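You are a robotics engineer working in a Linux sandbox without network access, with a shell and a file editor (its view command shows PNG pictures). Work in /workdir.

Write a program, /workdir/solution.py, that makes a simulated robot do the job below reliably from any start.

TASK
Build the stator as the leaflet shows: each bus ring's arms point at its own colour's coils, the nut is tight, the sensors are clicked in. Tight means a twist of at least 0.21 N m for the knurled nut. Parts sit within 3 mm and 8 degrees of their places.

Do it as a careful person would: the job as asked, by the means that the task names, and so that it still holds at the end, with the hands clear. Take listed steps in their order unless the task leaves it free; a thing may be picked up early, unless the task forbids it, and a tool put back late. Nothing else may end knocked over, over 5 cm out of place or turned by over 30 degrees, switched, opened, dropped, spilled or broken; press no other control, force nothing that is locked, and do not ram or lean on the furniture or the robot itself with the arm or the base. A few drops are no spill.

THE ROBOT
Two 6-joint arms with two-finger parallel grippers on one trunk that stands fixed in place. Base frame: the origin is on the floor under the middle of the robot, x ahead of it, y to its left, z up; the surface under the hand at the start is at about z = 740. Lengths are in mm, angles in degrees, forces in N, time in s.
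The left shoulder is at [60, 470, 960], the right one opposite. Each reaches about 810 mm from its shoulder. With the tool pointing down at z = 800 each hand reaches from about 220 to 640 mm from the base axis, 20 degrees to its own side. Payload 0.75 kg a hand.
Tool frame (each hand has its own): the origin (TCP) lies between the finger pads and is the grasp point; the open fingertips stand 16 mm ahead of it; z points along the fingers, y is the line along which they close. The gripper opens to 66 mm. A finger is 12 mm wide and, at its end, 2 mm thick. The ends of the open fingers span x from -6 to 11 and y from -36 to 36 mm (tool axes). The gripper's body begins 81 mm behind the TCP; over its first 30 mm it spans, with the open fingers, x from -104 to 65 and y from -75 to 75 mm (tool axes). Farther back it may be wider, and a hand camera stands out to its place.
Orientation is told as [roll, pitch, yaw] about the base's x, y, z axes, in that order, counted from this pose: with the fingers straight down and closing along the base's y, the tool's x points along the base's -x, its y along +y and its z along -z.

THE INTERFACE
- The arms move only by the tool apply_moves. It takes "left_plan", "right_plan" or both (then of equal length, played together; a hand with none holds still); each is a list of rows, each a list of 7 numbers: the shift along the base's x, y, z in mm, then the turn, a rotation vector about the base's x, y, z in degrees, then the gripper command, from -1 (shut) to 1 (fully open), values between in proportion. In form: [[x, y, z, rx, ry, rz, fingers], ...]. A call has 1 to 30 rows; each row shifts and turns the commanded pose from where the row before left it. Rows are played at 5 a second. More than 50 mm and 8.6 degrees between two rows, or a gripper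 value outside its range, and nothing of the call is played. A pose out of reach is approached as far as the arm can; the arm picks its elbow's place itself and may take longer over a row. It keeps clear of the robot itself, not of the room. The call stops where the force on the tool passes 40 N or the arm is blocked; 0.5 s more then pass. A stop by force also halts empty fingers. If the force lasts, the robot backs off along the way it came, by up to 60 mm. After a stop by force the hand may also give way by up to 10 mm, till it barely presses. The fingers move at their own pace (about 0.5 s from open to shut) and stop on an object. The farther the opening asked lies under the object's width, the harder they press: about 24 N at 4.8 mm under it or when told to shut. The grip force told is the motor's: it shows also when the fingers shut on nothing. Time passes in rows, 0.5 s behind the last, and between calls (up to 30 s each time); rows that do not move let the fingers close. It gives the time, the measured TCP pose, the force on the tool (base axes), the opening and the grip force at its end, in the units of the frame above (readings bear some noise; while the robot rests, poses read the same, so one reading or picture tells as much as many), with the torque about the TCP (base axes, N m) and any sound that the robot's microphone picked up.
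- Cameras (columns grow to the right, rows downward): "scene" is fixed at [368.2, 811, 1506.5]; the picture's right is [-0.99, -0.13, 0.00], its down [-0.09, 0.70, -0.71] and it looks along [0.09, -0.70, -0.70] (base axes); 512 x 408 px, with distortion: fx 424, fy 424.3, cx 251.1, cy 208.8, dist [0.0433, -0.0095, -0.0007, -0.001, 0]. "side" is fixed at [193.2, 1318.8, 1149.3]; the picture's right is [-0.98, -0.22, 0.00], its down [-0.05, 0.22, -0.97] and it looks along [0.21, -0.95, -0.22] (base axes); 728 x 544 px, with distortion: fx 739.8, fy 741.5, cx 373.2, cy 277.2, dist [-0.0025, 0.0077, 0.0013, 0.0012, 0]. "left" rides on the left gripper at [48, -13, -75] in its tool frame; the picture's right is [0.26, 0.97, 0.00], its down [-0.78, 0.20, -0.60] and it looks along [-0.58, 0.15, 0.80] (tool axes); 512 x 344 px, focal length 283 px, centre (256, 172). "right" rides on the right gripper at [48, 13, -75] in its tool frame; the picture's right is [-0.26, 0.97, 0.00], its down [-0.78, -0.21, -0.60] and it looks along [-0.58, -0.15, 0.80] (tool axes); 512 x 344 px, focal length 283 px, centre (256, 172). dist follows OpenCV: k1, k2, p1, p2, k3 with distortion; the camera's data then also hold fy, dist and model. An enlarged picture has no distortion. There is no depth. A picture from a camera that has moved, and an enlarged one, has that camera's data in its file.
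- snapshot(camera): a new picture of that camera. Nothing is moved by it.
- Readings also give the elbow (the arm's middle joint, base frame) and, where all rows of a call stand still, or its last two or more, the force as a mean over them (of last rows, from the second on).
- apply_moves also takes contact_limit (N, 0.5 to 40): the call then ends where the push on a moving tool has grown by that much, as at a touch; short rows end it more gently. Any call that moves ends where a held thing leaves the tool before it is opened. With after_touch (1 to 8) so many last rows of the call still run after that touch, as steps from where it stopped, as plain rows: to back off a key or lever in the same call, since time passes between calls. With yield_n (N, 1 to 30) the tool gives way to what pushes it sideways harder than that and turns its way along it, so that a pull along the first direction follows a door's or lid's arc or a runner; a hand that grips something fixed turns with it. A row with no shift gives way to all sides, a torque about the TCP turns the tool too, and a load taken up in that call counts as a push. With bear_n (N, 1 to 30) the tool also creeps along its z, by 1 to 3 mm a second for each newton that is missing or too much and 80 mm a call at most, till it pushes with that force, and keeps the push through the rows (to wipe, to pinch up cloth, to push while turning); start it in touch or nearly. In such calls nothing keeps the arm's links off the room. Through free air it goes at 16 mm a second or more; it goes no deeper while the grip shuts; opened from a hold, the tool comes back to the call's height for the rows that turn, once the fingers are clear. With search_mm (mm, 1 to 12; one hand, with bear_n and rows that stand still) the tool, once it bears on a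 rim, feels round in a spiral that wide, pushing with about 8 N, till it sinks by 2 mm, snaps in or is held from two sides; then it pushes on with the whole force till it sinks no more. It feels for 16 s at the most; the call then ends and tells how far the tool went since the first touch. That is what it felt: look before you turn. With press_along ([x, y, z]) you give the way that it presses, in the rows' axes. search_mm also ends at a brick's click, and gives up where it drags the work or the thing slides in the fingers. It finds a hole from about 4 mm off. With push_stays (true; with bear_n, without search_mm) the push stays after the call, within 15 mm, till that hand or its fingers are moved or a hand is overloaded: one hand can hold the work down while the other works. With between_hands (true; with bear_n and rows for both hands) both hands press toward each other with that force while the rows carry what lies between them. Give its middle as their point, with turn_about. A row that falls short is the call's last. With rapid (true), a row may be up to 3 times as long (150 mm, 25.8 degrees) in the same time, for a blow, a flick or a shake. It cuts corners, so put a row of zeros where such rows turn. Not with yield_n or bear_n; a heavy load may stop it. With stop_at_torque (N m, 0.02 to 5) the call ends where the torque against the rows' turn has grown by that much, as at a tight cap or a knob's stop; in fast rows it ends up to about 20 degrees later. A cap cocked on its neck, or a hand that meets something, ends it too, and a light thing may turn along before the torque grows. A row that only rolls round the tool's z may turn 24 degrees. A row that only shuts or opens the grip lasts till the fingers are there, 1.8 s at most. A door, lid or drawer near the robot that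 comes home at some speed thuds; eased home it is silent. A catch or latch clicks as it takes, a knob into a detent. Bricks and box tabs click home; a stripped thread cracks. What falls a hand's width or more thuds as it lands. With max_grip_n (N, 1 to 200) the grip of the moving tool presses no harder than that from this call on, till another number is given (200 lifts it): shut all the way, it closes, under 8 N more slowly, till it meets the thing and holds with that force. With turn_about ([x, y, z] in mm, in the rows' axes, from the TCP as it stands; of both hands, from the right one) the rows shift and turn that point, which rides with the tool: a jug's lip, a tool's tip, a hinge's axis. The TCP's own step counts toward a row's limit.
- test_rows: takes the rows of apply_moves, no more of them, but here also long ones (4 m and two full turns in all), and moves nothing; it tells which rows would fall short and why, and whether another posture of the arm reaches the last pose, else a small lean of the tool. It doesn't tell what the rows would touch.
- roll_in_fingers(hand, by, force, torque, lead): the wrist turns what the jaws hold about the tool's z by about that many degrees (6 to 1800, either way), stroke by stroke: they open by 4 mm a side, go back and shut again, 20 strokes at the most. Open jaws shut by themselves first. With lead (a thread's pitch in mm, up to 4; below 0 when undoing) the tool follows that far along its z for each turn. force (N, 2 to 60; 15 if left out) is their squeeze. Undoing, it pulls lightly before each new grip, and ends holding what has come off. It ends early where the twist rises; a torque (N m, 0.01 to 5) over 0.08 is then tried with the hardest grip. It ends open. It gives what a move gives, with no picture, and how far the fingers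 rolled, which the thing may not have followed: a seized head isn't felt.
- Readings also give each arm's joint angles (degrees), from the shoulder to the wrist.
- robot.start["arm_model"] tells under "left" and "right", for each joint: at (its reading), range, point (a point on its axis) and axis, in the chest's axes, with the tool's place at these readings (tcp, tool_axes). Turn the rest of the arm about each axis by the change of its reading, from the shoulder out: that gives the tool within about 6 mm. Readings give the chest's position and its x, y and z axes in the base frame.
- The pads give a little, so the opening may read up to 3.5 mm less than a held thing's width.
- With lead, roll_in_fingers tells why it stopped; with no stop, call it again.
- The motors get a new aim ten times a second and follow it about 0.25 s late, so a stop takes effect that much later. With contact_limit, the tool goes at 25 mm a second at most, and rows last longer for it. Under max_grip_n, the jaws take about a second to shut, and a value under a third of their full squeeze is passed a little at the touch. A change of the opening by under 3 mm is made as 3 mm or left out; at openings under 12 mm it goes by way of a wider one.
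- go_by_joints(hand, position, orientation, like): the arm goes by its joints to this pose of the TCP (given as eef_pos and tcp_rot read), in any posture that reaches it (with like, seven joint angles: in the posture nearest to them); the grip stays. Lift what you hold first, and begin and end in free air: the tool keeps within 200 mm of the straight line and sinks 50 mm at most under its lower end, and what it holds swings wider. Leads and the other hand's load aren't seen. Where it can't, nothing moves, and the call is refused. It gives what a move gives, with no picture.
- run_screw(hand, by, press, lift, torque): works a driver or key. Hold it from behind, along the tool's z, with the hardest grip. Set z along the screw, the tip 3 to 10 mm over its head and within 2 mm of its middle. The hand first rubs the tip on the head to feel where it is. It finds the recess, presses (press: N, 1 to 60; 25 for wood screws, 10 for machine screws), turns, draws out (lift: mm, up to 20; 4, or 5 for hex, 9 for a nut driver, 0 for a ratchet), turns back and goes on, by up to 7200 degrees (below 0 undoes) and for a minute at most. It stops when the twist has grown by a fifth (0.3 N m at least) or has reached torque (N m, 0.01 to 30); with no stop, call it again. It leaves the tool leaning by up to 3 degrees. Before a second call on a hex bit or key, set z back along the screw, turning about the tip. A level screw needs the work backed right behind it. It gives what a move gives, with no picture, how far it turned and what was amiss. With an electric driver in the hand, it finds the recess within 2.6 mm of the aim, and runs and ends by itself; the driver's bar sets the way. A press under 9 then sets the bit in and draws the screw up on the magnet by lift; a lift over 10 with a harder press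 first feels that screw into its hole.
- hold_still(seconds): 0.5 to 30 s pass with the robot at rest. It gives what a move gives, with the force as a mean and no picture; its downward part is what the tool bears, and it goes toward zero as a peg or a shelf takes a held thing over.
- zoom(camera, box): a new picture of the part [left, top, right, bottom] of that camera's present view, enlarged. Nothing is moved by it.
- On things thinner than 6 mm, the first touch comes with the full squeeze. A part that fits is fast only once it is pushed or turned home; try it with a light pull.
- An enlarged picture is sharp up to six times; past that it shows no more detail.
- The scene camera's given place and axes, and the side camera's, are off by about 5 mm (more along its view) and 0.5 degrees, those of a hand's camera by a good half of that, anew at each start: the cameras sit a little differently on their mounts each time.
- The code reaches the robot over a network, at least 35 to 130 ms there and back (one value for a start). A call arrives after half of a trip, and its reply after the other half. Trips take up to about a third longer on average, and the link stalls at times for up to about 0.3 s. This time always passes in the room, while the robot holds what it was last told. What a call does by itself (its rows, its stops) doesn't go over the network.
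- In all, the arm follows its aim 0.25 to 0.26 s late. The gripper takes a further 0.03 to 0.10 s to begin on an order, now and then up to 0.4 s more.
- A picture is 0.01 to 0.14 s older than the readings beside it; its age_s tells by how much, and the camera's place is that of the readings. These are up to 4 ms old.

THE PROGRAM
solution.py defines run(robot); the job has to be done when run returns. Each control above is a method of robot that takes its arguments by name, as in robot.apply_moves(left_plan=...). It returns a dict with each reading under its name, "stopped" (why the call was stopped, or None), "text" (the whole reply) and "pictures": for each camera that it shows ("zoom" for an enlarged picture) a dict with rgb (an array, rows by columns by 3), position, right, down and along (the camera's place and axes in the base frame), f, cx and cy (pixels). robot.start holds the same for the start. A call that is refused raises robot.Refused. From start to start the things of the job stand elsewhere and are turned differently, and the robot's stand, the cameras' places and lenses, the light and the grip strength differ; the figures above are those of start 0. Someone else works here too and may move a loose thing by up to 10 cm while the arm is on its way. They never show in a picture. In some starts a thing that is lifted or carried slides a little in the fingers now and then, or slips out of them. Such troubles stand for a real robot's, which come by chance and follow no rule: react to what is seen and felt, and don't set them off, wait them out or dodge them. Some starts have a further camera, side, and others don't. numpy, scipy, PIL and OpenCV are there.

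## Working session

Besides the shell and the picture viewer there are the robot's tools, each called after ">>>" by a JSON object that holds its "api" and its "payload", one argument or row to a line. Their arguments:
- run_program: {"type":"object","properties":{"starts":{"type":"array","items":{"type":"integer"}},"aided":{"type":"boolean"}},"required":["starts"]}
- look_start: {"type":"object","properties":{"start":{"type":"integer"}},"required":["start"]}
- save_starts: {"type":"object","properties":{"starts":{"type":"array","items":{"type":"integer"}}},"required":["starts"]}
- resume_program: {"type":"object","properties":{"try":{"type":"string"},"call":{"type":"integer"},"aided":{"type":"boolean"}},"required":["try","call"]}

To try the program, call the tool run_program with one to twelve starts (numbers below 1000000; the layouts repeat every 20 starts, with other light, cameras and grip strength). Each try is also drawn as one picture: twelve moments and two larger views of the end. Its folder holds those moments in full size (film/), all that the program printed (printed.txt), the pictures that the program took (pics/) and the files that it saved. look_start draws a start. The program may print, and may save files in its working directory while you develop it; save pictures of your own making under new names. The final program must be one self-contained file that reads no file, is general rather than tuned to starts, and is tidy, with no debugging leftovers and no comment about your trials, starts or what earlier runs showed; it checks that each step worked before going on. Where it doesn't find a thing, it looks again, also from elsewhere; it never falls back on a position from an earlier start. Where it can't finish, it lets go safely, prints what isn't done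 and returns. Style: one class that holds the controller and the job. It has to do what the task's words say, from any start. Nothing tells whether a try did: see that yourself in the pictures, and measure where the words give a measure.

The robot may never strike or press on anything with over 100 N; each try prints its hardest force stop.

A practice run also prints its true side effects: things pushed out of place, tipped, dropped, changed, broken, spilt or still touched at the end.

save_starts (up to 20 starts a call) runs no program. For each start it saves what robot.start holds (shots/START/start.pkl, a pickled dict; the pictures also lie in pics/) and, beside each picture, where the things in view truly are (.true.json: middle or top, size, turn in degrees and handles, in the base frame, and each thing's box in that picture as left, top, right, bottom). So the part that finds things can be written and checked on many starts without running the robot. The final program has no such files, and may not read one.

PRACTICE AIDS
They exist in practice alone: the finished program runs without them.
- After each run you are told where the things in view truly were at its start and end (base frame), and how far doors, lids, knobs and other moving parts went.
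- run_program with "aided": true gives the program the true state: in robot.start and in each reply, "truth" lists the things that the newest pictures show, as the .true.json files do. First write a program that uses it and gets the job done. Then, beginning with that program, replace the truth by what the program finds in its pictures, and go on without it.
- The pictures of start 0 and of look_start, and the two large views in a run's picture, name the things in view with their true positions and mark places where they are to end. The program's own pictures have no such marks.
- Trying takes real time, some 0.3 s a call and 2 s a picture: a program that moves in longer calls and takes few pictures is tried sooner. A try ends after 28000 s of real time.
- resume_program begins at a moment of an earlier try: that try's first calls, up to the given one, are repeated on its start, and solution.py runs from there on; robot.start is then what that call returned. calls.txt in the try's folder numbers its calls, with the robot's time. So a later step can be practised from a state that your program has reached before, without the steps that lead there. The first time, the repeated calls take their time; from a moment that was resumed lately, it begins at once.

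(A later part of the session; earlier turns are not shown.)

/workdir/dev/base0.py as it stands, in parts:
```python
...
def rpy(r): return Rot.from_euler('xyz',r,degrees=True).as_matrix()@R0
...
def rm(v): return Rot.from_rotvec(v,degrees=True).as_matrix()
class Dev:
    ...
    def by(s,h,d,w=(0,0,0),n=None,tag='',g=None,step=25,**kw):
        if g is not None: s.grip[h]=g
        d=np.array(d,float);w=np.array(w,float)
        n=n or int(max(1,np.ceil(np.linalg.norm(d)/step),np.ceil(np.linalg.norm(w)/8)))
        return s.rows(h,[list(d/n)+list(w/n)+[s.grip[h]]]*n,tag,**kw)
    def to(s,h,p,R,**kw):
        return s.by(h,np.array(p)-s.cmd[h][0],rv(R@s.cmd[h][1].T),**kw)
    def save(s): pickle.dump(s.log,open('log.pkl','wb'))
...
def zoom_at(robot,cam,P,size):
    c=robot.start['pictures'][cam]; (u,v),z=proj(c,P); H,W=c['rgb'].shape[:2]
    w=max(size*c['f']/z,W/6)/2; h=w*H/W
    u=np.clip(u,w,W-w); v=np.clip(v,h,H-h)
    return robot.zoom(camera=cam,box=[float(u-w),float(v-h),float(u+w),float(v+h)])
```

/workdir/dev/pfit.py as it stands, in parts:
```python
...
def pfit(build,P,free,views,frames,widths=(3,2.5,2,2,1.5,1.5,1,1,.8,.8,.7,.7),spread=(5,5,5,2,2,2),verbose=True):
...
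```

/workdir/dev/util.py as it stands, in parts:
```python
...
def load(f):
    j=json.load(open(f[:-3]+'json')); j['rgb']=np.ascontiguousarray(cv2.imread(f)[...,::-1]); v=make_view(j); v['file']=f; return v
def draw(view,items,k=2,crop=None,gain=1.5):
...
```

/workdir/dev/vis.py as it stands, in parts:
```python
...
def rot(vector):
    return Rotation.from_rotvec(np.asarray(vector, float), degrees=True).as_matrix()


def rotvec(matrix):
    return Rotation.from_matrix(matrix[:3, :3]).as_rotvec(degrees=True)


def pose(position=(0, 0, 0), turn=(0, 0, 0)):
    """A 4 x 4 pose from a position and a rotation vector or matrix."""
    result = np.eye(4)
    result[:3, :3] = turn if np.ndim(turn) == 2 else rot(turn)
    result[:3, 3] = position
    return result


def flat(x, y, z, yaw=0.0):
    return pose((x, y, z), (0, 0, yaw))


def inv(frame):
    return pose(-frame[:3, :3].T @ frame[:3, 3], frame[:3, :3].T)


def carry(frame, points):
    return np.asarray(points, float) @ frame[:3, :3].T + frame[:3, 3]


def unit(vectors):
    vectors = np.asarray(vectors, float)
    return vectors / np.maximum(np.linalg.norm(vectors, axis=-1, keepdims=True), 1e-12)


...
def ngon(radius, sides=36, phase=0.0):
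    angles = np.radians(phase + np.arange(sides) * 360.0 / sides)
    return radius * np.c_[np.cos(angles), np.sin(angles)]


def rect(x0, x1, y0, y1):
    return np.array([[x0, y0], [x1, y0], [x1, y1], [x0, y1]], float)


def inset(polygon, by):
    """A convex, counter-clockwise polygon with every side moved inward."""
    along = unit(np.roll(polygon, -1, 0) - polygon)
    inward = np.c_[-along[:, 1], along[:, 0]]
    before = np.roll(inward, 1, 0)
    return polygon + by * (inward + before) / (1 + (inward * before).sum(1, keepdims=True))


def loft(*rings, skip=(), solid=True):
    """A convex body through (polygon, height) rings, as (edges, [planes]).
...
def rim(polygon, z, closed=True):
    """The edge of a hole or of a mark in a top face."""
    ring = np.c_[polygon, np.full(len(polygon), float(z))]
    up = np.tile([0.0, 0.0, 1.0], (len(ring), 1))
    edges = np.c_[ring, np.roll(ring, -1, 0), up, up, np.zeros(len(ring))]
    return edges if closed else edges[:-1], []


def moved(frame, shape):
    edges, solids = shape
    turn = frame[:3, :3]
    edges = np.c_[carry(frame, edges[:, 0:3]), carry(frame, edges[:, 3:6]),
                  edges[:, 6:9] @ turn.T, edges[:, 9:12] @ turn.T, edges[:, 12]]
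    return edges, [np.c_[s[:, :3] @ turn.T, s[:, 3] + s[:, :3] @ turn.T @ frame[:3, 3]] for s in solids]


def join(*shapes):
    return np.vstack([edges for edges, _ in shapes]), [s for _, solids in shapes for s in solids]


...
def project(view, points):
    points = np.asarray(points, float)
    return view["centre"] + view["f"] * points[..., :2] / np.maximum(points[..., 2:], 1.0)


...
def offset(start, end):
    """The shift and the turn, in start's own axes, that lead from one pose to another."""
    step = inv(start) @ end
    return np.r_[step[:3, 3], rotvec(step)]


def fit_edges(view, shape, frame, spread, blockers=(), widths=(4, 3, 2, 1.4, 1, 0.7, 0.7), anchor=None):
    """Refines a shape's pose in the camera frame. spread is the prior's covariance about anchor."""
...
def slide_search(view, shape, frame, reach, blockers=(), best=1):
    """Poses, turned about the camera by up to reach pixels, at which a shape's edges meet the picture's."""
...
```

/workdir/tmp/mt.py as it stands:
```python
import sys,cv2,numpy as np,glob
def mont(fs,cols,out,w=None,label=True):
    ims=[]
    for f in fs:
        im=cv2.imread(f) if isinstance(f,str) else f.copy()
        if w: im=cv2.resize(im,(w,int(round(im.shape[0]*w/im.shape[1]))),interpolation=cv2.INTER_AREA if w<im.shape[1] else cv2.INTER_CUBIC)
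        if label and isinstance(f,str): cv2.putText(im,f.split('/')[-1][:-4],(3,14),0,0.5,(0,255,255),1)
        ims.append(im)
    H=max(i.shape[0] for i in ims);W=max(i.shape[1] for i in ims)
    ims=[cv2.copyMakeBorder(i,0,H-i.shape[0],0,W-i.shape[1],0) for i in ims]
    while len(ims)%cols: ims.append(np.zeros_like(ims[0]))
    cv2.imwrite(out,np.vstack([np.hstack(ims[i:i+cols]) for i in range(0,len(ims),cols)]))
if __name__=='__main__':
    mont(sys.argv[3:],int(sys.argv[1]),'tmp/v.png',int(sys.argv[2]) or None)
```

View /workdir/tmp/v.png

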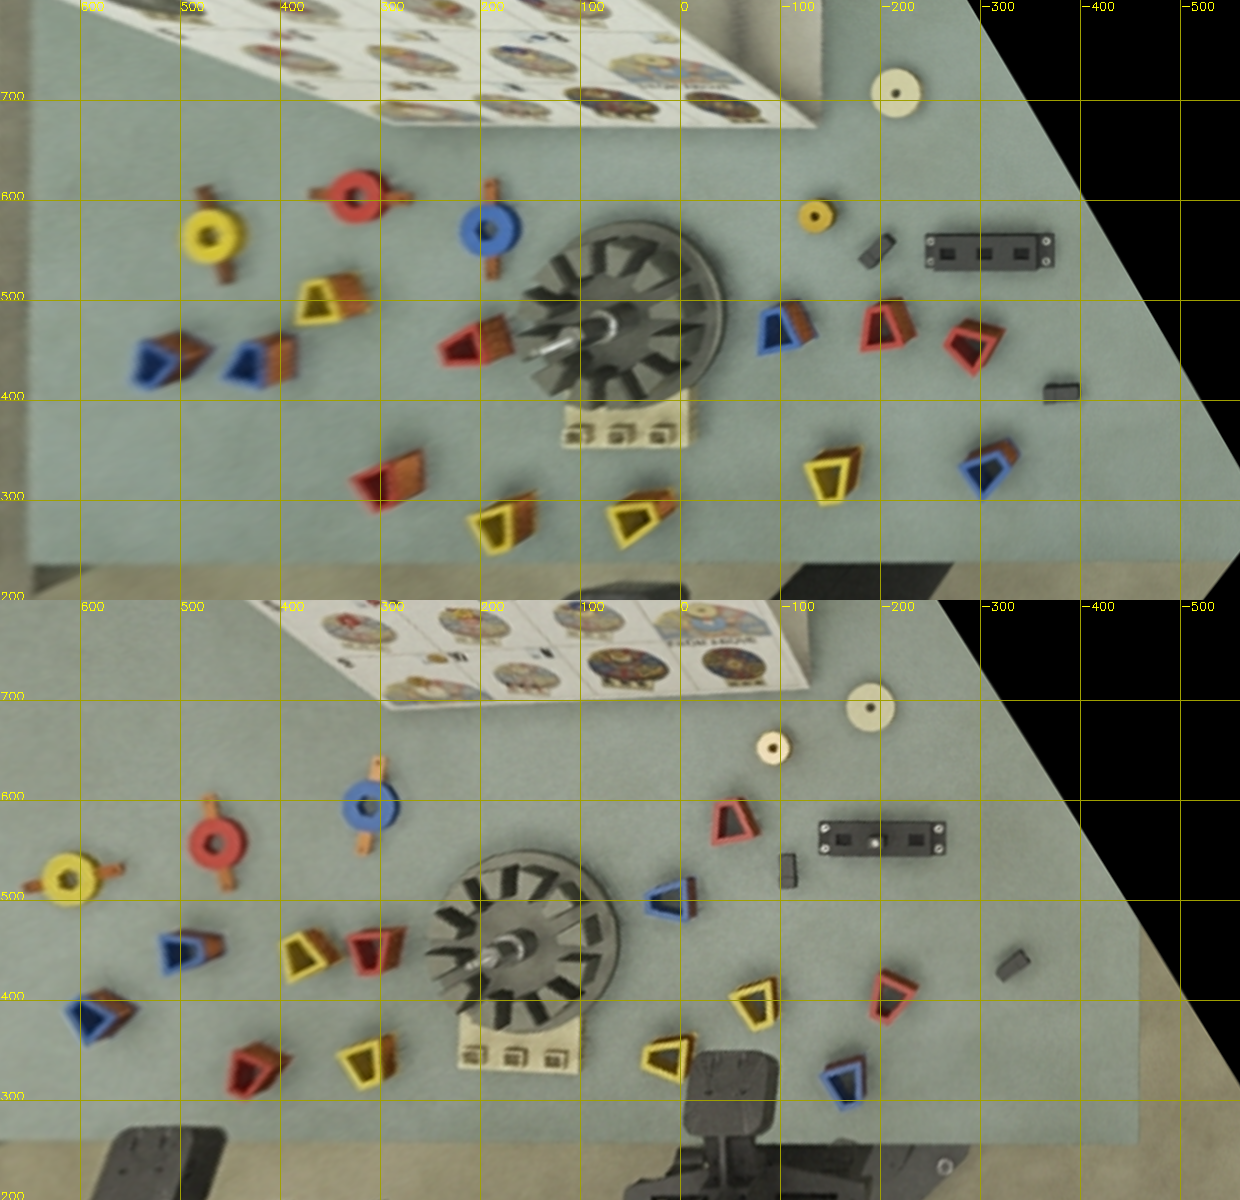

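```bash
cd /workdir; cat > dev/kin.py <<'E'
from util import *
J6=[0,1,3,4,5,6]
DOWN=np.diag([-1.,1.,-1.])
class Arm:
    def __init__(s,start,h):
        m=start['arm_model'][h]; s.h=h
        s.q0=np.array(m['at'])[J6]; s.pt=np.array(m['point'])[J6]+[0,0,960]; s.ax=unit(np.array(m['axis'])[J6])
        s.T0=pose(np.array(m['tcp'])+[0,0,960],Rotation.from_matrix(np.array(m['tool_axes']).T).as_matrix()); s.rng=np.array(m['range'])[J6]
    def fk(s,q):
        T=np.eye(4); P=[];A=[]
        for p,a,d in zip(s.pt,s.ax,q-s.q0):
            P.append(carry(T,p));A.append(T[:3,:3]@a); R=rot(a*d); T=T@pose(p-R@p,R)
        T=T@s.T0; A=np.array(A)
        return T,np.r_[np.radians(np.cross(A,T[:3,3]-P)).T,A.T]
    def ik(s,T,q):
        q=np.array(q,float)
        for i in range(30):
            F,J=s.fk(q); e=np.r_[T[:3,3]-F[:3,3],rotvec(T[:3,:3]@F[:3,:3].T)]
            if np.abs(e).max()<1e-3: break
            q+=np.clip(np.linalg.solve(J,e),-10,10)
        return q
def rd(r,h): return pose(r[h+'_eef_pos'],Rotation.from_euler('xyz',r[h+'_tcp_rot'],degrees=True).as_matrix()@DOWN)
def rq(r,h): return np.array(r[h+'_joint angles'])[J6]
E
cat > tmp/t3.py <<'E'
import sys; sys.path.insert(0,'dev')
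from kin import *
import matplotlib; matplotlib.use('Agg'); import matplotlib.pyplot as plt
st=pickle.load(open('shots/1/start.pkl','rb')); A=Arm(st,'left')
L=pickle.load(open('runs/005_start1/log.pkl','rb'))[:76]
Q=[];C=[];E=[]
for r in L:
    q=rq(r,'left'); T=rd(r,'left'); E.append(offset(A.fk(q)[0],T)); Q.append(A.ik(T,q)); C.append(A.ik(pose(*r['cmd']['left']),q))
Q=np.array(Q);C=np.array(C);E=np.array(E); print(E.mean(0),E.std(0))
print(np.c_[np.arange(len(Q)),np.diff(C,axis=0,prepend=C[:1])[:,[0,1,2,4]],(Q-C)][:48])
print(A.fk(Q[-1])[1])
E
python3 tmp/t3.py 2>&1 | tail -60
```

```text
Traceback (most recent call last):
  File "/workdir/tmp/t3.py", line 3, in <module>
    import matplotlib; matplotlib.use('Agg'); import matplotlib.pyplot as plt
    ^^^^^^^^^^^^^^^^^
ModuleNotFoundError: No module named 'matplotlib'
```

```bash
cd /workdir; sed -i '/matplotlib/d' tmp/t3.py; python3 tmp/t3.py 2>&1 | tail -60; pip list 2>/dev/null
```

```text
[-0.04 -0.05 -0.01  0.02  0.01 -0.04] [0.24 0.24 0.28 0.04 0.05 0.06]
[[ 0.    0.    0.    0.    0.   -0.23 -0.67  0.87  0.19  0.17 -0.39]
 [ 1.   -0.11  0.22 -0.38  0.15 -0.12 -0.7   0.96  0.2  -0.03 -0.29]
 [ 2.   -0.11  0.22 -0.38  0.16 -0.01 -0.65  0.99  0.13 -0.19 -0.35]
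 [ 3.   -0.11  0.22 -0.38  0.16 -0.03 -0.71  1.12  0.15 -0.4  -0.38]
 [ 4.   -0.11  0.23 -0.38  0.16 -0.02 -0.74  1.18  0.23 -0.49 -0.39]
 [ 5.   -0.11  0.23 -0.39  0.16  0.05 -0.61  0.91  0.23 -0.35 -0.32]
 [ 6.   -0.11  0.23 -0.39  0.16  0.02 -0.72  1.    0.23 -0.33 -0.25]
 [ 7.    0.11 -0.23  0.39 -0.16 -0.08 -0.38  0.35  0.15  0.04 -0.42]
 [ 8.    0.11 -0.23  0.39 -0.16 -0.19 -0.15 -0.01  0.15  0.17 -0.53]
 [ 9.    0.11 -0.23  0.38 -0.16 -0.28  0.02 -0.04  0.21  0.11 -0.54]
 [10.    0.11 -0.22  0.38 -0.16 -0.21  0.27  0.02  0.18  0.08 -0.56]
 [11.    0.11 -0.22  0.38 -0.16 -0.25  0.45 -0.25  0.19  0.17 -0.5 ]
 [12.    0.11 -0.22  0.38 -0.15 -0.22  0.71  0.15  0.21  0.01 -0.49]
 [13.    0.11 -0.22  0.37 -0.15 -0.2   0.93  0.09  0.2  -0.02 -0.46]
 [14.    0.12 -0.22  0.37 -0.15 -0.26  0.94  0.24  0.19 -0.04 -0.52]
 [15.    0.12 -0.22  0.37 -0.15 -0.19  0.99 -0.02  0.2   0.04 -0.46]
 [16.    0.12 -0.22  0.37 -0.15 -0.28  1.18 -0.26  0.19  0.24 -0.55]
 [17.    0.12 -0.22  0.36 -0.15 -0.28  1.11 -0.06  0.19  0.11 -0.55]
 [18.    0.12 -0.21  0.36 -0.15 -0.25  1.04 -0.05  0.2   0.16 -0.52]
 [19.   -0.12  0.21 -0.36  0.15 -0.14  0.81  0.32  0.2   0.02 -0.41]
 [20.   -0.12  0.22 -0.36  0.15  0.01  0.54  0.76  0.13 -0.22 -0.24]
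 [21.   -0.12  0.22 -0.37  0.15  0.02  0.31  0.88  0.14 -0.25 -0.23]
 [22.   -0.12  0.22 -0.37  0.15  0.05  0.1   0.82  0.16 -0.27 -0.21]
 [23.   -0.12  0.22 -0.37  0.15 -0.03 -0.1   0.88  0.18 -0.27 -0.29]
 [24.   -0.11  0.22 -0.37  0.15  0.05 -0.38  0.94  0.2  -0.33 -0.32]
 [25.   -0.14 -0.18  0.31 -0.13  0.09 -0.12  0.49  0.2  -0.14 -0.17]
 [26.   -0.14 -0.18  0.31 -0.13  0.07  0.04  0.2   0.2  -0.   -0.29]
 [27.   -0.14 -0.18  0.31 -0.13 -0.01  0.18  0.23  0.19 -0.03 -0.27]
 [28.   -0.14 -0.18  0.31 -0.12  0.    0.38 -0.06  0.18  0.05 -0.26]
 [29.   -0.14 -0.18  0.3  -0.12  0.07  0.5   0.06  0.15  0.09 -0.28]
 [30.   -0.14 -0.18  0.3  -0.12  0.06  0.68  0.02  0.22  0.04 -0.32]
 [31.    0.14  0.18 -0.3   0.12 -0.08  0.5   0.32  0.22 -0.08 -0.36]
 [32.    0.14  0.18 -0.3   0.12 -0.22  0.3   0.61  0.22 -0.17 -0.5 ]
 [33.    0.14  0.18 -0.31  0.12 -0.26  0.1   0.83  0.15 -0.27 -0.51]
 [34.    0.14  0.18 -0.31  0.13 -0.17 -0.06  0.74  0.17 -0.17 -0.53]
 [35.    0.14  0.18 -0.31  0.13 -0.26 -0.21  0.71  0.19 -0.13 -0.52]
 [36.    0.14  0.18 -0.31  0.13 -0.36 -0.46  0.84  0.13 -0.22 -0.6 ]
 [37.    0.14  0.19 -0.31  0.13 -0.35 -0.61  0.96  0.15 -0.33 -0.6 ]
 [38.    0.14  0.19 -0.32  0.13 -0.28 -0.71  1.    0.15 -0.28 -0.52]
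 [39.    0.14  0.19 -0.32  0.13 -0.33 -0.59  0.83  0.23 -0.28 -0.6 ]
 [40.    0.13  0.19 -0.32  0.13 -0.31 -0.61  0.76  0.23 -0.2  -0.58]
 [41.    0.13  0.19 -0.32  0.13 -0.24 -0.56  0.71  0.23 -0.2  -0.51]
 [42.    0.13  0.19 -0.33  0.13 -0.26 -0.71  0.97  0.23 -0.31 -0.53]
 [43.   -0.13 -0.19  0.33 -0.13 -0.12 -0.49  0.6   0.23 -0.16 -0.39]
 [44.   -0.13 -0.19  0.32 -0.13  0.01 -0.3   0.27  0.23 -0.02 -0.26]
 [45.   -0.13 -0.19  0.32 -0.13  0.04 -0.12  0.02  0.15  0.11 -0.21]
 [46.   -0.14 -0.19  0.32 -0.13  0.15  0.07  0.08  0.14  0.   -0.09]
 [47.   -0.14 -0.19  0.32 -0.13  0.09  0.21 -0.02  0.2   0.04 -0.18]]
[[-5.74 -1.96 -4.49 -1.99 -2.67 -0.  ]
 [-6.78  1.66  3.79 -2.36  2.25  0.  ]
 [-0.   -8.88 -4.69  0.01 -0.03 -0.  ]
 [ 0.    0.65  0.65 -0.68  0.64 -0.  ]
 [ 0.    0.76  0.76  0.57  0.76  0.01]
 [-1.    0.   -0.    0.46 -0.    1.  ]]
```

```bash
cd /workdir; cat dev/base0.py > solution.py; cat >> solution.py <<'E'
def run(robot):
    D=Dev(robot); h='right'
    for P,s in (([585,-135,745],60),([550,-195,745],60),([550,-310,745],150),([710,-215,745],70),([410,-380,745],60),([470,-205,752],70),([570,190,745],120)):
        zoom_at(robot,'scene',P,s); zoom_at(robot,'side',P,s)
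    def look(P,yaw,z=800,pitch=0,back=20):
        R=rpy([0,pitch,yaw]); d=rm([0,0,yaw])@[1,0,0]
        p=np.array([P[0],P[1],z])-back*d
        D.to(h,p,R,tag='view'); robot.snapshot(camera=h)
        robot.zoom(camera=h,box=[150,20,370,168])
    D.to(h,[410,-380,900],rpy([0,0,0]))
    for yaw in (0,-70,70): look([410,-380],yaw,790)
    for yaw in (70,0,-70): look([470,-205],yaw,815)
    for yaw in (-70,0,70): look([550,-195],yaw,800)
    for yaw in (70,0): look([585,-135],yaw,810,-10)
    for yaw in (0,-70): look([550,-310],yaw,830)
    look([650,-240],20,830,-20)
    D.to(h,[450,-380,900],rpy([0,0,0]))
    for g in (1,.6,.3,0,-.3,-.6,-.8,-1):
        D.by(h,[0,0,0],g=g,n=2,tag='g%s'%g); robot.snapshot(camera=h)
    D.save()
E
```

```text
(no output)
```

>>> {"api": "run_program", "payload": {
  "starts": [12]
}}

```text
start 12: the program ran to its end; ended at 54 s after 74 calls; force stops 0; side effects: none; picture: runs/007_start12/film.png
truly, at the start (base frame, mm): stator back iron middle [480.0, 40.0, 789.0], turned -90.0 degrees; red coil middle [471.0, 189.0, 752.0], turned -163.0 degrees; red coil middle [490.0, -213.0, 752.0], turned 97.0 degrees; yellow coil middle [297.0, 156.0, 752.0], turned -74.0 degrees; yellow coil middle [343.0, -165.0, 752.0], turned -83.0 degrees; blue coil middle [457.0, 395.0, 752.0], turned 75.0 degrees; blue coil middle [352.0, -317.0, 752.0], turned 35.0 degrees; red coil middle [337.0, 268.0, 752.0], turned -69.0 degrees; red coil middle [471.0, -297.0, 752.0], turned 150.0 degrees; yellow coil middle [517.0, 329.0, 752.0], turned 95.0 degrees; yellow coil middle [307.0, 21.0, 752.0], turned 21.0 degrees; blue coil middle [454.0, 489.0, 752.0], turned -117.0 degrees; blue coil middle [488.0, -113.0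, 752.0], turned 101.0 degrees; red bus ring middle [614.0, 312.0, 744.0], turned 177.0 degrees; yellow bus ring middle [576.0, 456.0, 744.0], turned 106.0 degrees; blue bus ring middle [581.0, 182.0, 744.0], turned -89.0 degrees
truly, at the end (base frame, mm): stator back iron middle [480.0, 40.0, 789.0], turned -90.0 degrees; red coil middle [471.0, 189.0, 752.0], turned -163.0 degrees; red coil middle [490.0, -213.0, 752.0], turned 97.0 degrees; yellow coil middle [297.0, 156.0, 752.0], turned -74.0 degrees; yellow coil middle [343.0, -165.0, 752.0], turned -83.0 degrees; blue coil middle [457.0, 395.0, 752.0], turned 75.0 degrees; blue coil middle [352.0, -317.0, 752.0], turned 35.0 degrees; red coil middle [337.0, 268.0, 752.0], turned -69.0 degrees; red coil middle [471.0, -297.0, 752.0], turned 150.0 degrees; yellow coil middle [517.0, 329.0, 752.0], turned 95.0 degrees; yellow coil middle [307.0, 21.0, 752.0], turned 21.0 degrees; blue coil middle [454.0, 489.0, 752.0], turned -117.0 degrees; blue coil middle [488.0, -113.0, 752.0], turned 101.0 degrees; red bus ring middle [614.0, 312.0, 744.0], turned 177.0 degrees; yellow bus ring middle [576.0, 456.0, 744.0], turned 106.0 degrees; blue bus ring middle [581.0, 182.0, 744.0], turned -89.0 degrees
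, 102.1] F [-12.8, -8.2, 1.0] 66.0 
view 25.2 [ 524.  -197.1  783.3] [-0.9, 1.2, -0.2] e [ -6.   -2.1 -16.7] [-0.9  1.2 -0.2] q [30.5, 50.5, 0.0, 63.4, -0.1, 67.6, 30.8] F [15.6, 9.0, -5.0] 66.0 
view 27.9 [ 538.3 -215.1  793.1] [1.6, 0.5, 69.9] e [-4.9 -1.3 -6.9] [ 0.1  1.7 -0.1] q [27.8, 50.4, 0.0, 61.7, 0.9, 69.4, -42.5] F [-9.3, -4.4, 1.2] 66.0 
view 29.5 [ 576.3 -157.3  804.2] [1.2, -9.6, 70.1] e [-1.9 -3.5 -5.8] [0.  1.2 0.3] q [28.8, 58.9, 0.0, 43.2, 7.5, 71.6, -43.4] F [-16.2, -10.0, 2.0] 66.0 
view 32.3 [ 562.5 -138.8  801.7] [-0.2, -9.7, 0.2] e [-2.5 -3.8 -8.3] [-0.2  0.3  0.2] q [35.3, 56.9, 0.0, 47.6, -6.1, 67.8, 36.9] F [-11.7, -7.6, 0.2] 66.0 
view 34.9 [ 527.1 -311.5  817.1] [-0.2, 0.9, -0.3] e [ -2.9  -1.5 -12.9] [-0.2  0.9 -0.3] q [18.7, 38.2, 0.0, 80.1, 0.1, 62.7, 19.0] F [12.7, 4.5, -5.0] 66.0 
view 37.6 [ 539.5 -293.8  827.6] [-0.5, -0.9, -69.9] e [-3.7 -2.6 -2.4] [-1.   0.2  0.1] q [20.5, 40.2, 0.0, 74.1, -1.0, 66.2, 90.8] F [-5.5, -2.7, 2.1] 66.0 
view 40.9 [ 626.3 -246.9  825.4] [0.3, -19.4, 20.3] e [-4.9 -0.1 -4.6] [0.1 0.7 0.4] q [21.5, 47.5, 0.0, 63.0, -0.1, 50.1, 1.2] F [-14.1, -4.2, 1.3] 66.0 
 43.8 [ 449.8 -376.6  893.2] [0.0, 0.2, 0.3] e [-0.2  3.4 -6.8] [-0.   0.2  0.3] q [13.4, 15.3, 0.0, 102.7, 0.1, 62.3, 13.0] F [11.3, 1.9, -3.2] 66.0 
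g1 44.8 [ 449.2 -376.6  893. ] [0.0, 0.3, 0.3] e [-0.8  3.4 -7. ] [-0.   0.3  0.3] q [13.4, 15.3, 0.0, 102.7, 0.1, 62.3, 13.0] F [9.8, 2.4, -2.0] 66.0 
g0.6 46.2 [ 448.7 -376.8  892.6] [0.3, 0.5, 0.0] e [-1.3  3.2 -7.4] [ 0.3  0.5 -0. ] q [13.3, 15.3, 0.0, 102.8, 0.5, 62.3, 13.0] F [9.9, 2.4, -2.9] 53.0 
g0.3 47.4 [ 448.4 -376.9  893. ] [0.3, 0.4, 0.1] e [-1.6  3.1 -7. ] [0.3 0.4 0.1] q [13.3, 15.2, 0.0, 102.9, 0.5, 62.3, 12.9] F [9.8, 3.3, -2.1] 43.0 
g0 49.0 [ 448.3 -377.   893.1] [0.3, 0.4, 0.1] e [-1.7  3.  -6.9] [0.3 0.4 0.1] q [13.3, 15.1, 0.0, 102.9, 0.5, 62.3, 12.9] F [7.7, 1.5, -2.4] 33.1 
g-0.3 50.4 [ 448.1 -377.2  893.1] [0.3, 0.5, 0.1] e [-1.9  2.8 -6.9] [0.3 0.5 0.1] q [13.3, 15.1, 0.0, 103.0, 0.5, 62.4, 12.9] F [8.3, 1.8, -2.5] 23.0 
g-0.6 51.7 [ 448.  -377.3  893.2] [0.3, 0.5, 0.1] e [-2.   2.7 -6.8] [0.3 0.5 0.1] q [13.2, 15.1, 0.0, 103.0, 0.5, 62.4, 12.9] F [8.2, 2.3, -1.8] 13.0 
g-0.8 52.9 [ 447.9 -377.4  893.2] [0.3, 0.5, 0.1] e [-2.1  2.6 -6.8] [0.3 0.5 0.1] q [13.2, 15.0, 0.0, 103.0, 0.5, 62.4, 12.9] F [7.2, 2.7, -2.0] 6.0 
g-1 54.3 [ 447.8 -377.5  893.3] [0.3, 0.5, 0.1] e [-2.2  2.5 -6.7] [0.3 0.5 0.1] q [13.2, 15.0, 0.0, 103.1, 0.5, 62.4, 12.9] F [7.8, 2.5, -2.6] 0.0
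```

```bash
cd /workdir; cd runs/007_start12/pics; ls *.png | tr '\n' ' '; cd /workdir; P=runs/007_start12/pics; python3 tmp/mt.py 3 512 $P/00[1-9]_zoom.png $P/01[0-4]_zoom.png $(ls $P/*zoom.png | tail -14 | sed -n '1p;2p;7p;10p;12p;14p;4p')
```

```text
000_left.png 000_right.png 000_scene.png 000_side.png 001_zoom.png 002_zoom.png 003_zoom.png 004_zoom.png 005_zoom.png 006_zoom.png 007_zoom.png 008_zoom.png 009_zoom.png 010_zoom.png 011_zoom.png 012_zoom.png 013_zoom.png 014_zoom.png 018_right.png 019_zoom.png 021_right.png 022_zoom.png 025_right.png 026_zoom.png 028_right.png 029_zoom.png 032_right.png 033_zoom.png 035_right.png 036_zoom.png 038_right.png 039_zoom.png 042_right.png 043_zoom.png 045_right.png 046_zoom.png 048_right.png 049_zoom.png 052_right.png 053_zoom.png 055_right.png 056_zoom.png 059_right.png 060_zoom.png 062_right.png 063_zoom.png 067_right.png 069_right.png 071_right.png 074_right.png 076_right.png 078_right.png 080_right.png 083_right.png 
```

View /workdir/tmp/v.png

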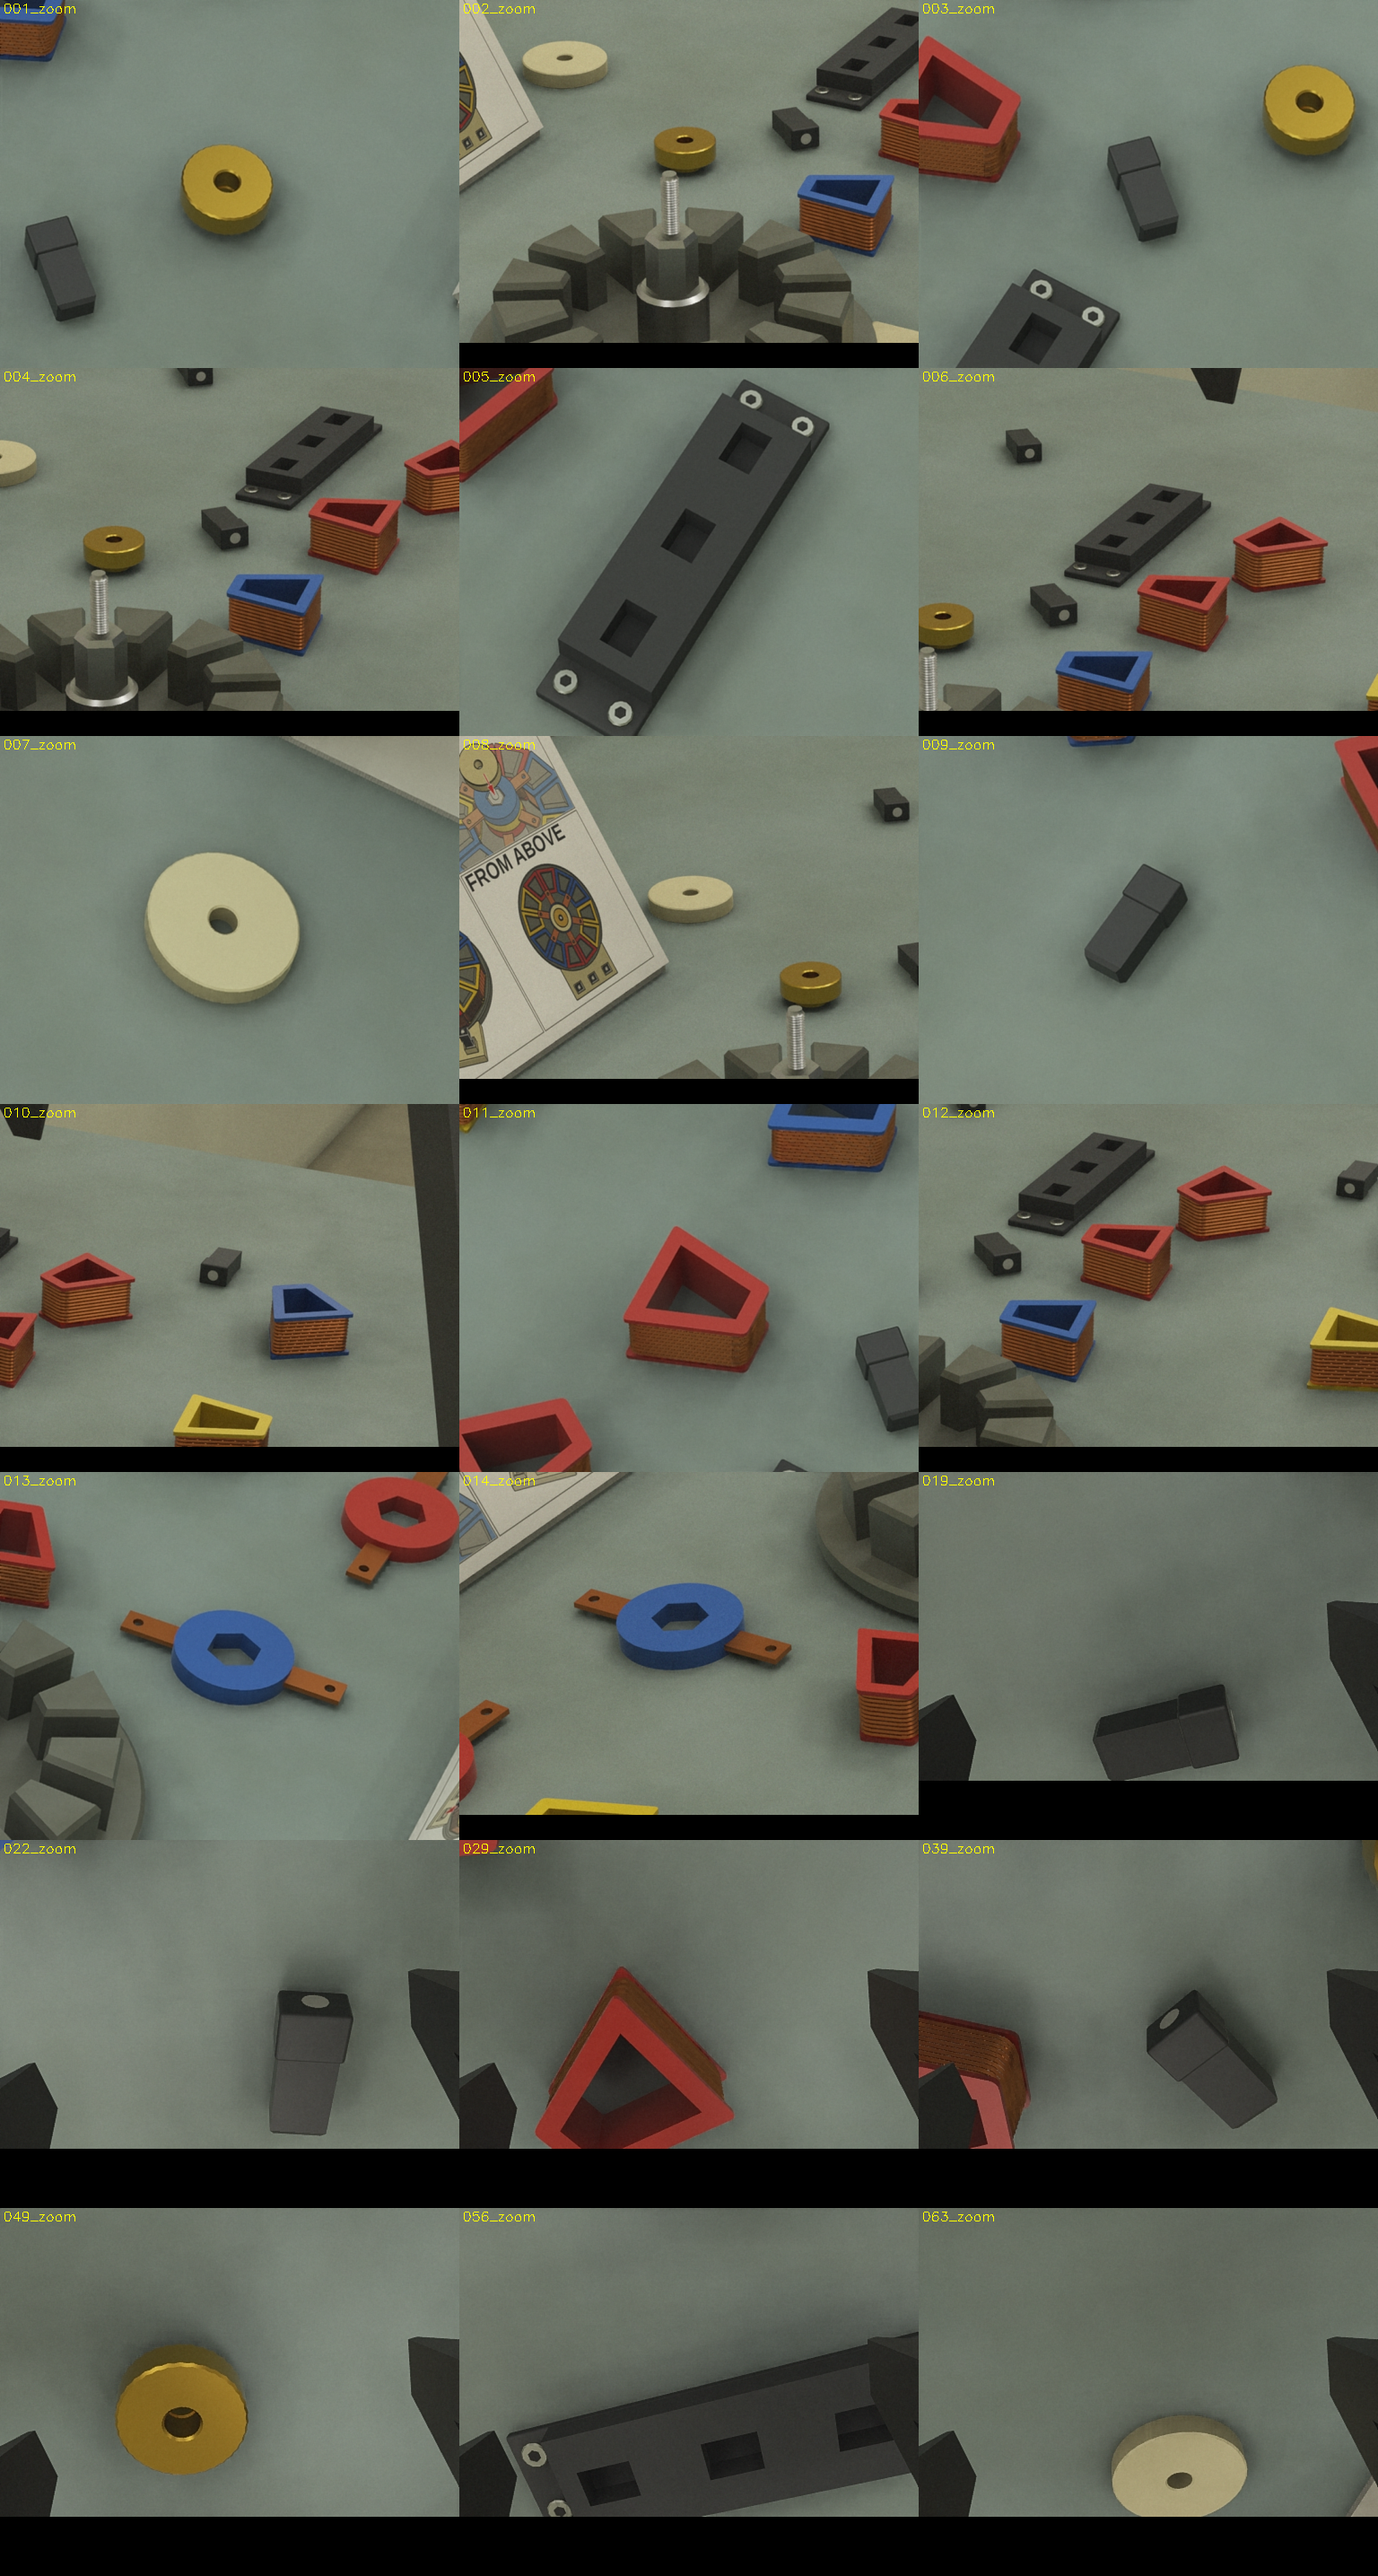

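```bash
cd /workdir; cat > dev/partsp.py <<'E'
from util import *
def coil(p):
    o=np.array([[-21,-p['w0']],[21,-p['w1']],[21,p['w1']],[-21,p['w0']]],float)*[p['L']/42,1]
    i=np.array([[p['i0'],-p['v0']],[p['i1'],-p['v1']],[p['i1'],p['v1']],[p['i0'],p['v0']]])
    w=inset(o,p['wi'])
    return join(loft((o,p['H']-p['ft']),(o,p['H'])),loft((o,0),(o,p['ft'])),(np.zeros((0,13)),loft((w,0),(w,p['H']))[1]),rim(i,p['H']))
CP=dict(L=42,w0=11,w1=22.3,i0=-15.5,i1=15.5,v0=6.5,v1=14.8,H=24,ft=2,wi=1)
def ring(p):
    arm=rect(25,p['al'],-p['aw'],p['aw']); a=join(loft((arm,p['a0']),(arm,p['a1'])),rim(ngon(p['ar'],12)+[p['ax'],0],p['a1']))
    return join(loft((ngon(p['R'],48),0),(ngon(p['R'],48),p['H'])),rim(ngon(p['h'],6,p['ph']),p['H']),a,moved(flat(0,0,0,180),a))
RP=dict(R=26,H=9,h=12.2,ph=0,al=50,aw=6,a0=3,a1=6,ar=2.5,ax=43)
def washer(p): return join(loft((ngon(p['R'],48),0),(ngon(p['R'],48),p['H'])),rim(ngon(p['r'],24),p['H']))
WP=dict(R=24,H=7,r=4.6)
def nut(p): return join(loft((ngon(p['R'],48),p['z0']),(ngon(p['R'],48),p['H'])),loft((ngon(p['c'],36),0),(ngon(p['c'],36),p['z0'])),rim(ngon(p['r'],24),p['H']))
NP=dict(R=16,H=14,z0=4.5,c=10,r=4.5)
def sensor_up(p):
    b=rect(-p['bx'],p['bx'],-p['by'],p['by']); h=rect(-p['hx'],p['hx'],-p['hy'],p['hy'])
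    return join(loft((inset(b,p['c']),0),(b,p['ch']),(b,p['z1'])),loft((h,p['z1']),(h,p['H'])),rim(ngon(p['d'],16),p['H']))
EP=dict(bx=5,by=7,hx=6,hy=8,z1=22,H=34,d=3,c=1,ch=1.5)
def lying(x,y,yaw): return flat(x,y,740+5.7,yaw)@pose(turn=(0,88,0))@pose((0,0,-17))
def holder(p):
    b=rect(-p['L'],p['L'],-p['W'],p['W']); f=rect(-p['F'],p['F'],-p['W'],p['W'])
    return join(loft((b,0),(b,p['H'])),loft((f,0),(f,p['fh'])),*[rim(rect(k*p['s']-p['a'],k*p['s']+p['a'],-p['b'],p['b']),p['H']) for k in(-1,0,1)],*[rim(ngon(p['sr'],16)+[i*p['sx'],j*p['sy']],p['sz']) for i in(-1,1) for j in(-1,1)])
HP=dict(L=52,W=16,H=12,F=64,fh=3,s=36,a=7.7,b=5.7,sr=3.8,sx=58,sy=10,sz=4)
E
cat > tmp/t4.py <<'E'
import sys; sys.path.insert(0,'dev')
from partsp import *
from pfit import *
D='runs/007_start12/pics/'
def get(build,P,items,reach=130):
    V=[];F=[];S=build(P)
    for f,Ws in items:
        v=load(D+f+'.png' if '/' not in f else f)
        best=None
        for W in Ws:
            T=inv(v['pose'])@W
            c=project(v,carry(T,[0,0,5.])); H,Wd=v['free'].shape
            c2=np.clip(c,[60,60],[Wd-60,H-60]); T=pose(turn=np.degrees(np.cross(unit(np.r_[c-v['centre'],v['f']]),unit(np.r_[c2-v['centre'],v['f']]))))@T
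            for t in slide_search(v,S,T,reach,best=2):
                r=fit_edges(v,S,t,[2,2,2,1.5,1.5,5],widths=(8,6,4,3,3,2,2,1.4,1,1))
                r['s']=r['match']*np.sqrt(r['count'])
                if best is None or r['s']>best['s']: best=r
        V.append(v);F.append(best['pose']); print(f[-12:],round(best['match'],2),end='; ')
    print(); return V,F
def show(build,P,V,F,n=3):
    S=build(P); out=[]
    for v,T in list(zip(V,F))[:n]:
        px=project(v,carry(T,S[0][:,:3])); lo=np.maximum(px.min(0)-10,0).astype(int); hi=(px.max(0)+10).astype(int)
        im=draw(v,[(S,T,(0,255,0))],k=4,crop=(*lo,*hi)); s=380/max(im.shape[:2]); out.append(cv2.resize(im,None,fx=s,fy=s,interpolation=cv2.INTER_AREA))
    return out
ims=[]
def do(build,P,items,fixed):
    V,F=get(build,P,items)
    for _ in range(2): P,F=pfit(build,P,[k for k in P if k not in fixed],V,F,widths=(6,5,4,3,2.5,2,2,1.5,1.5,1,1,1),spread=(1,1,1,1,1,5),verbose=_==1)
    ims.extend(show(build,P,V,F,4)); return P
do(coil,CP,[(f,[flat(490,-213,740,97+90),flat(490,-213,740,97-90)]) for f in('011_zoom','012_zoom','028_right','032_right','035_right','004_zoom')],('H',))
do(ring,RP,[(f,[flat(581,182,740,1)]) for f in('013_zoom','014_zoom')]+[('runs/006_start1/pics/'+f+'.png',[flat(566,302,740,94)]) for f in ('003_zoom','019_left','006_zoom')],('R','ph'))
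do(washer,WP,[(f,[flat(716,-215,740)]) for f in('007_zoom','008_zoom','062_right','002_zoom')],())
do(nut,NP,[(f,[flat(595,-142,740)]) for f in('001_zoom','004_zoom','049_zoom','008_zoom','053_zoom')],())
do(sensor_up,EP,[(f,[lying(560,-203,a) for a in range(100,170,15)]) for f in('003_zoom','004_zoom','039_zoom','043_zoom','046_zoom')]+[(f,[lying(420,-388,a) for a in (80,90,100)]) for f in('009_zoom','022_zoom','019_zoom')],())
do(holder,HP,[(f,[flat(560,-315,740,90)]) for f in('005_zoom','006_zoom','055_right','059_right')],())
mont(ims,4,'tmp/v.png')
E
export OMP_NUM_THREADS=1 OPENBLAS_NUM_THREADS=1; time python3 tmp/t4.py
```

```text
011_zoom 0.72; 012_zoom 0.76; 028_right 0.85; 032_right 0.78; 035_right 0.79; 004_zoom 0.75; 
{'L': 42.15, 'w0': 10.66, 'w1': 22.02, 'i0': -15.41, 'i1': 15.4, 'v0': 6.32, 'v1': 14.54, 'H': 24.0, 'ft': 2.56, 'wi': 1.0}
match [0.72 0.75 0.84 0.76 0.75 0.75]
013_zoom 0.74; 014_zoom 0.66; 003_zoom.png 0.69; 019_left.png 0.64; 006_zoom.png 0.66; 
{'R': 26.0, 'H': 8.99, 'h': 11.64, 'ph': 0.0, 'al': 49.93, 'aw': 6.03, 'a0': 3.24, 'a1': 5.65, 'ar': 2.32, 'ax': 43.93}
match [0.82 0.78 0.79 0.68 0.74]
007_zoom 0.82; 008_zoom 0.73; 062_right 0.84; 002_zoom 0.72; 
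{'R': 23.88, 'H': 8.25, 'r': 4.48}
match [0.85 0.79 0.85 0.79]
001_zoom 0.73; 004_zoom 0.74; 049_zoom 0.71; 008_zoom 0.74; 053_zoom 0.7; 
{'R': 16.11, 'H': 13.9, 'z0': 4.89, 'c': 10.0, 'r': 4.49}
match [0.71 0.82 0.74 0.83 0.75]
003_zoom 0.71; 004_zoom 0.62; 039_zoom 0.53; 043_zoom 0.57; 046_zoom 0.63; 009_zoom 0.67; 022_zoom 0.59; 019_zoom 0.6; 
{'bx': 5.05, 'by': 7.07, 'hx': 5.64, 'hy': 7.87, 'z1': 22.1, 'H': 33.77, 'd': 2.9, 'c': 0.03, 'ch': 0.05}
match [0.71 0.68 0.59 0.57 0.74 0.71 0.65 0.72]
005_zoom 0.44; 006_zoom 0.45; 055_right 0.54; 059_right 0.73; 
{'L': 49.34, 'W': 16.97, 'H': 13.33, 'F': 63.66, 'fh': 0.11, 's': 35.47, 'a': 7.62, 'b': 5.7, 'sr': 3.67, 'sx': 56.39, 'sy': 9.96, 'sz': 4.03}
match [0.79 0.82 0.72 0.87]
real	0m10.544s
user	0m10.296s
sys	0m0.251s
```

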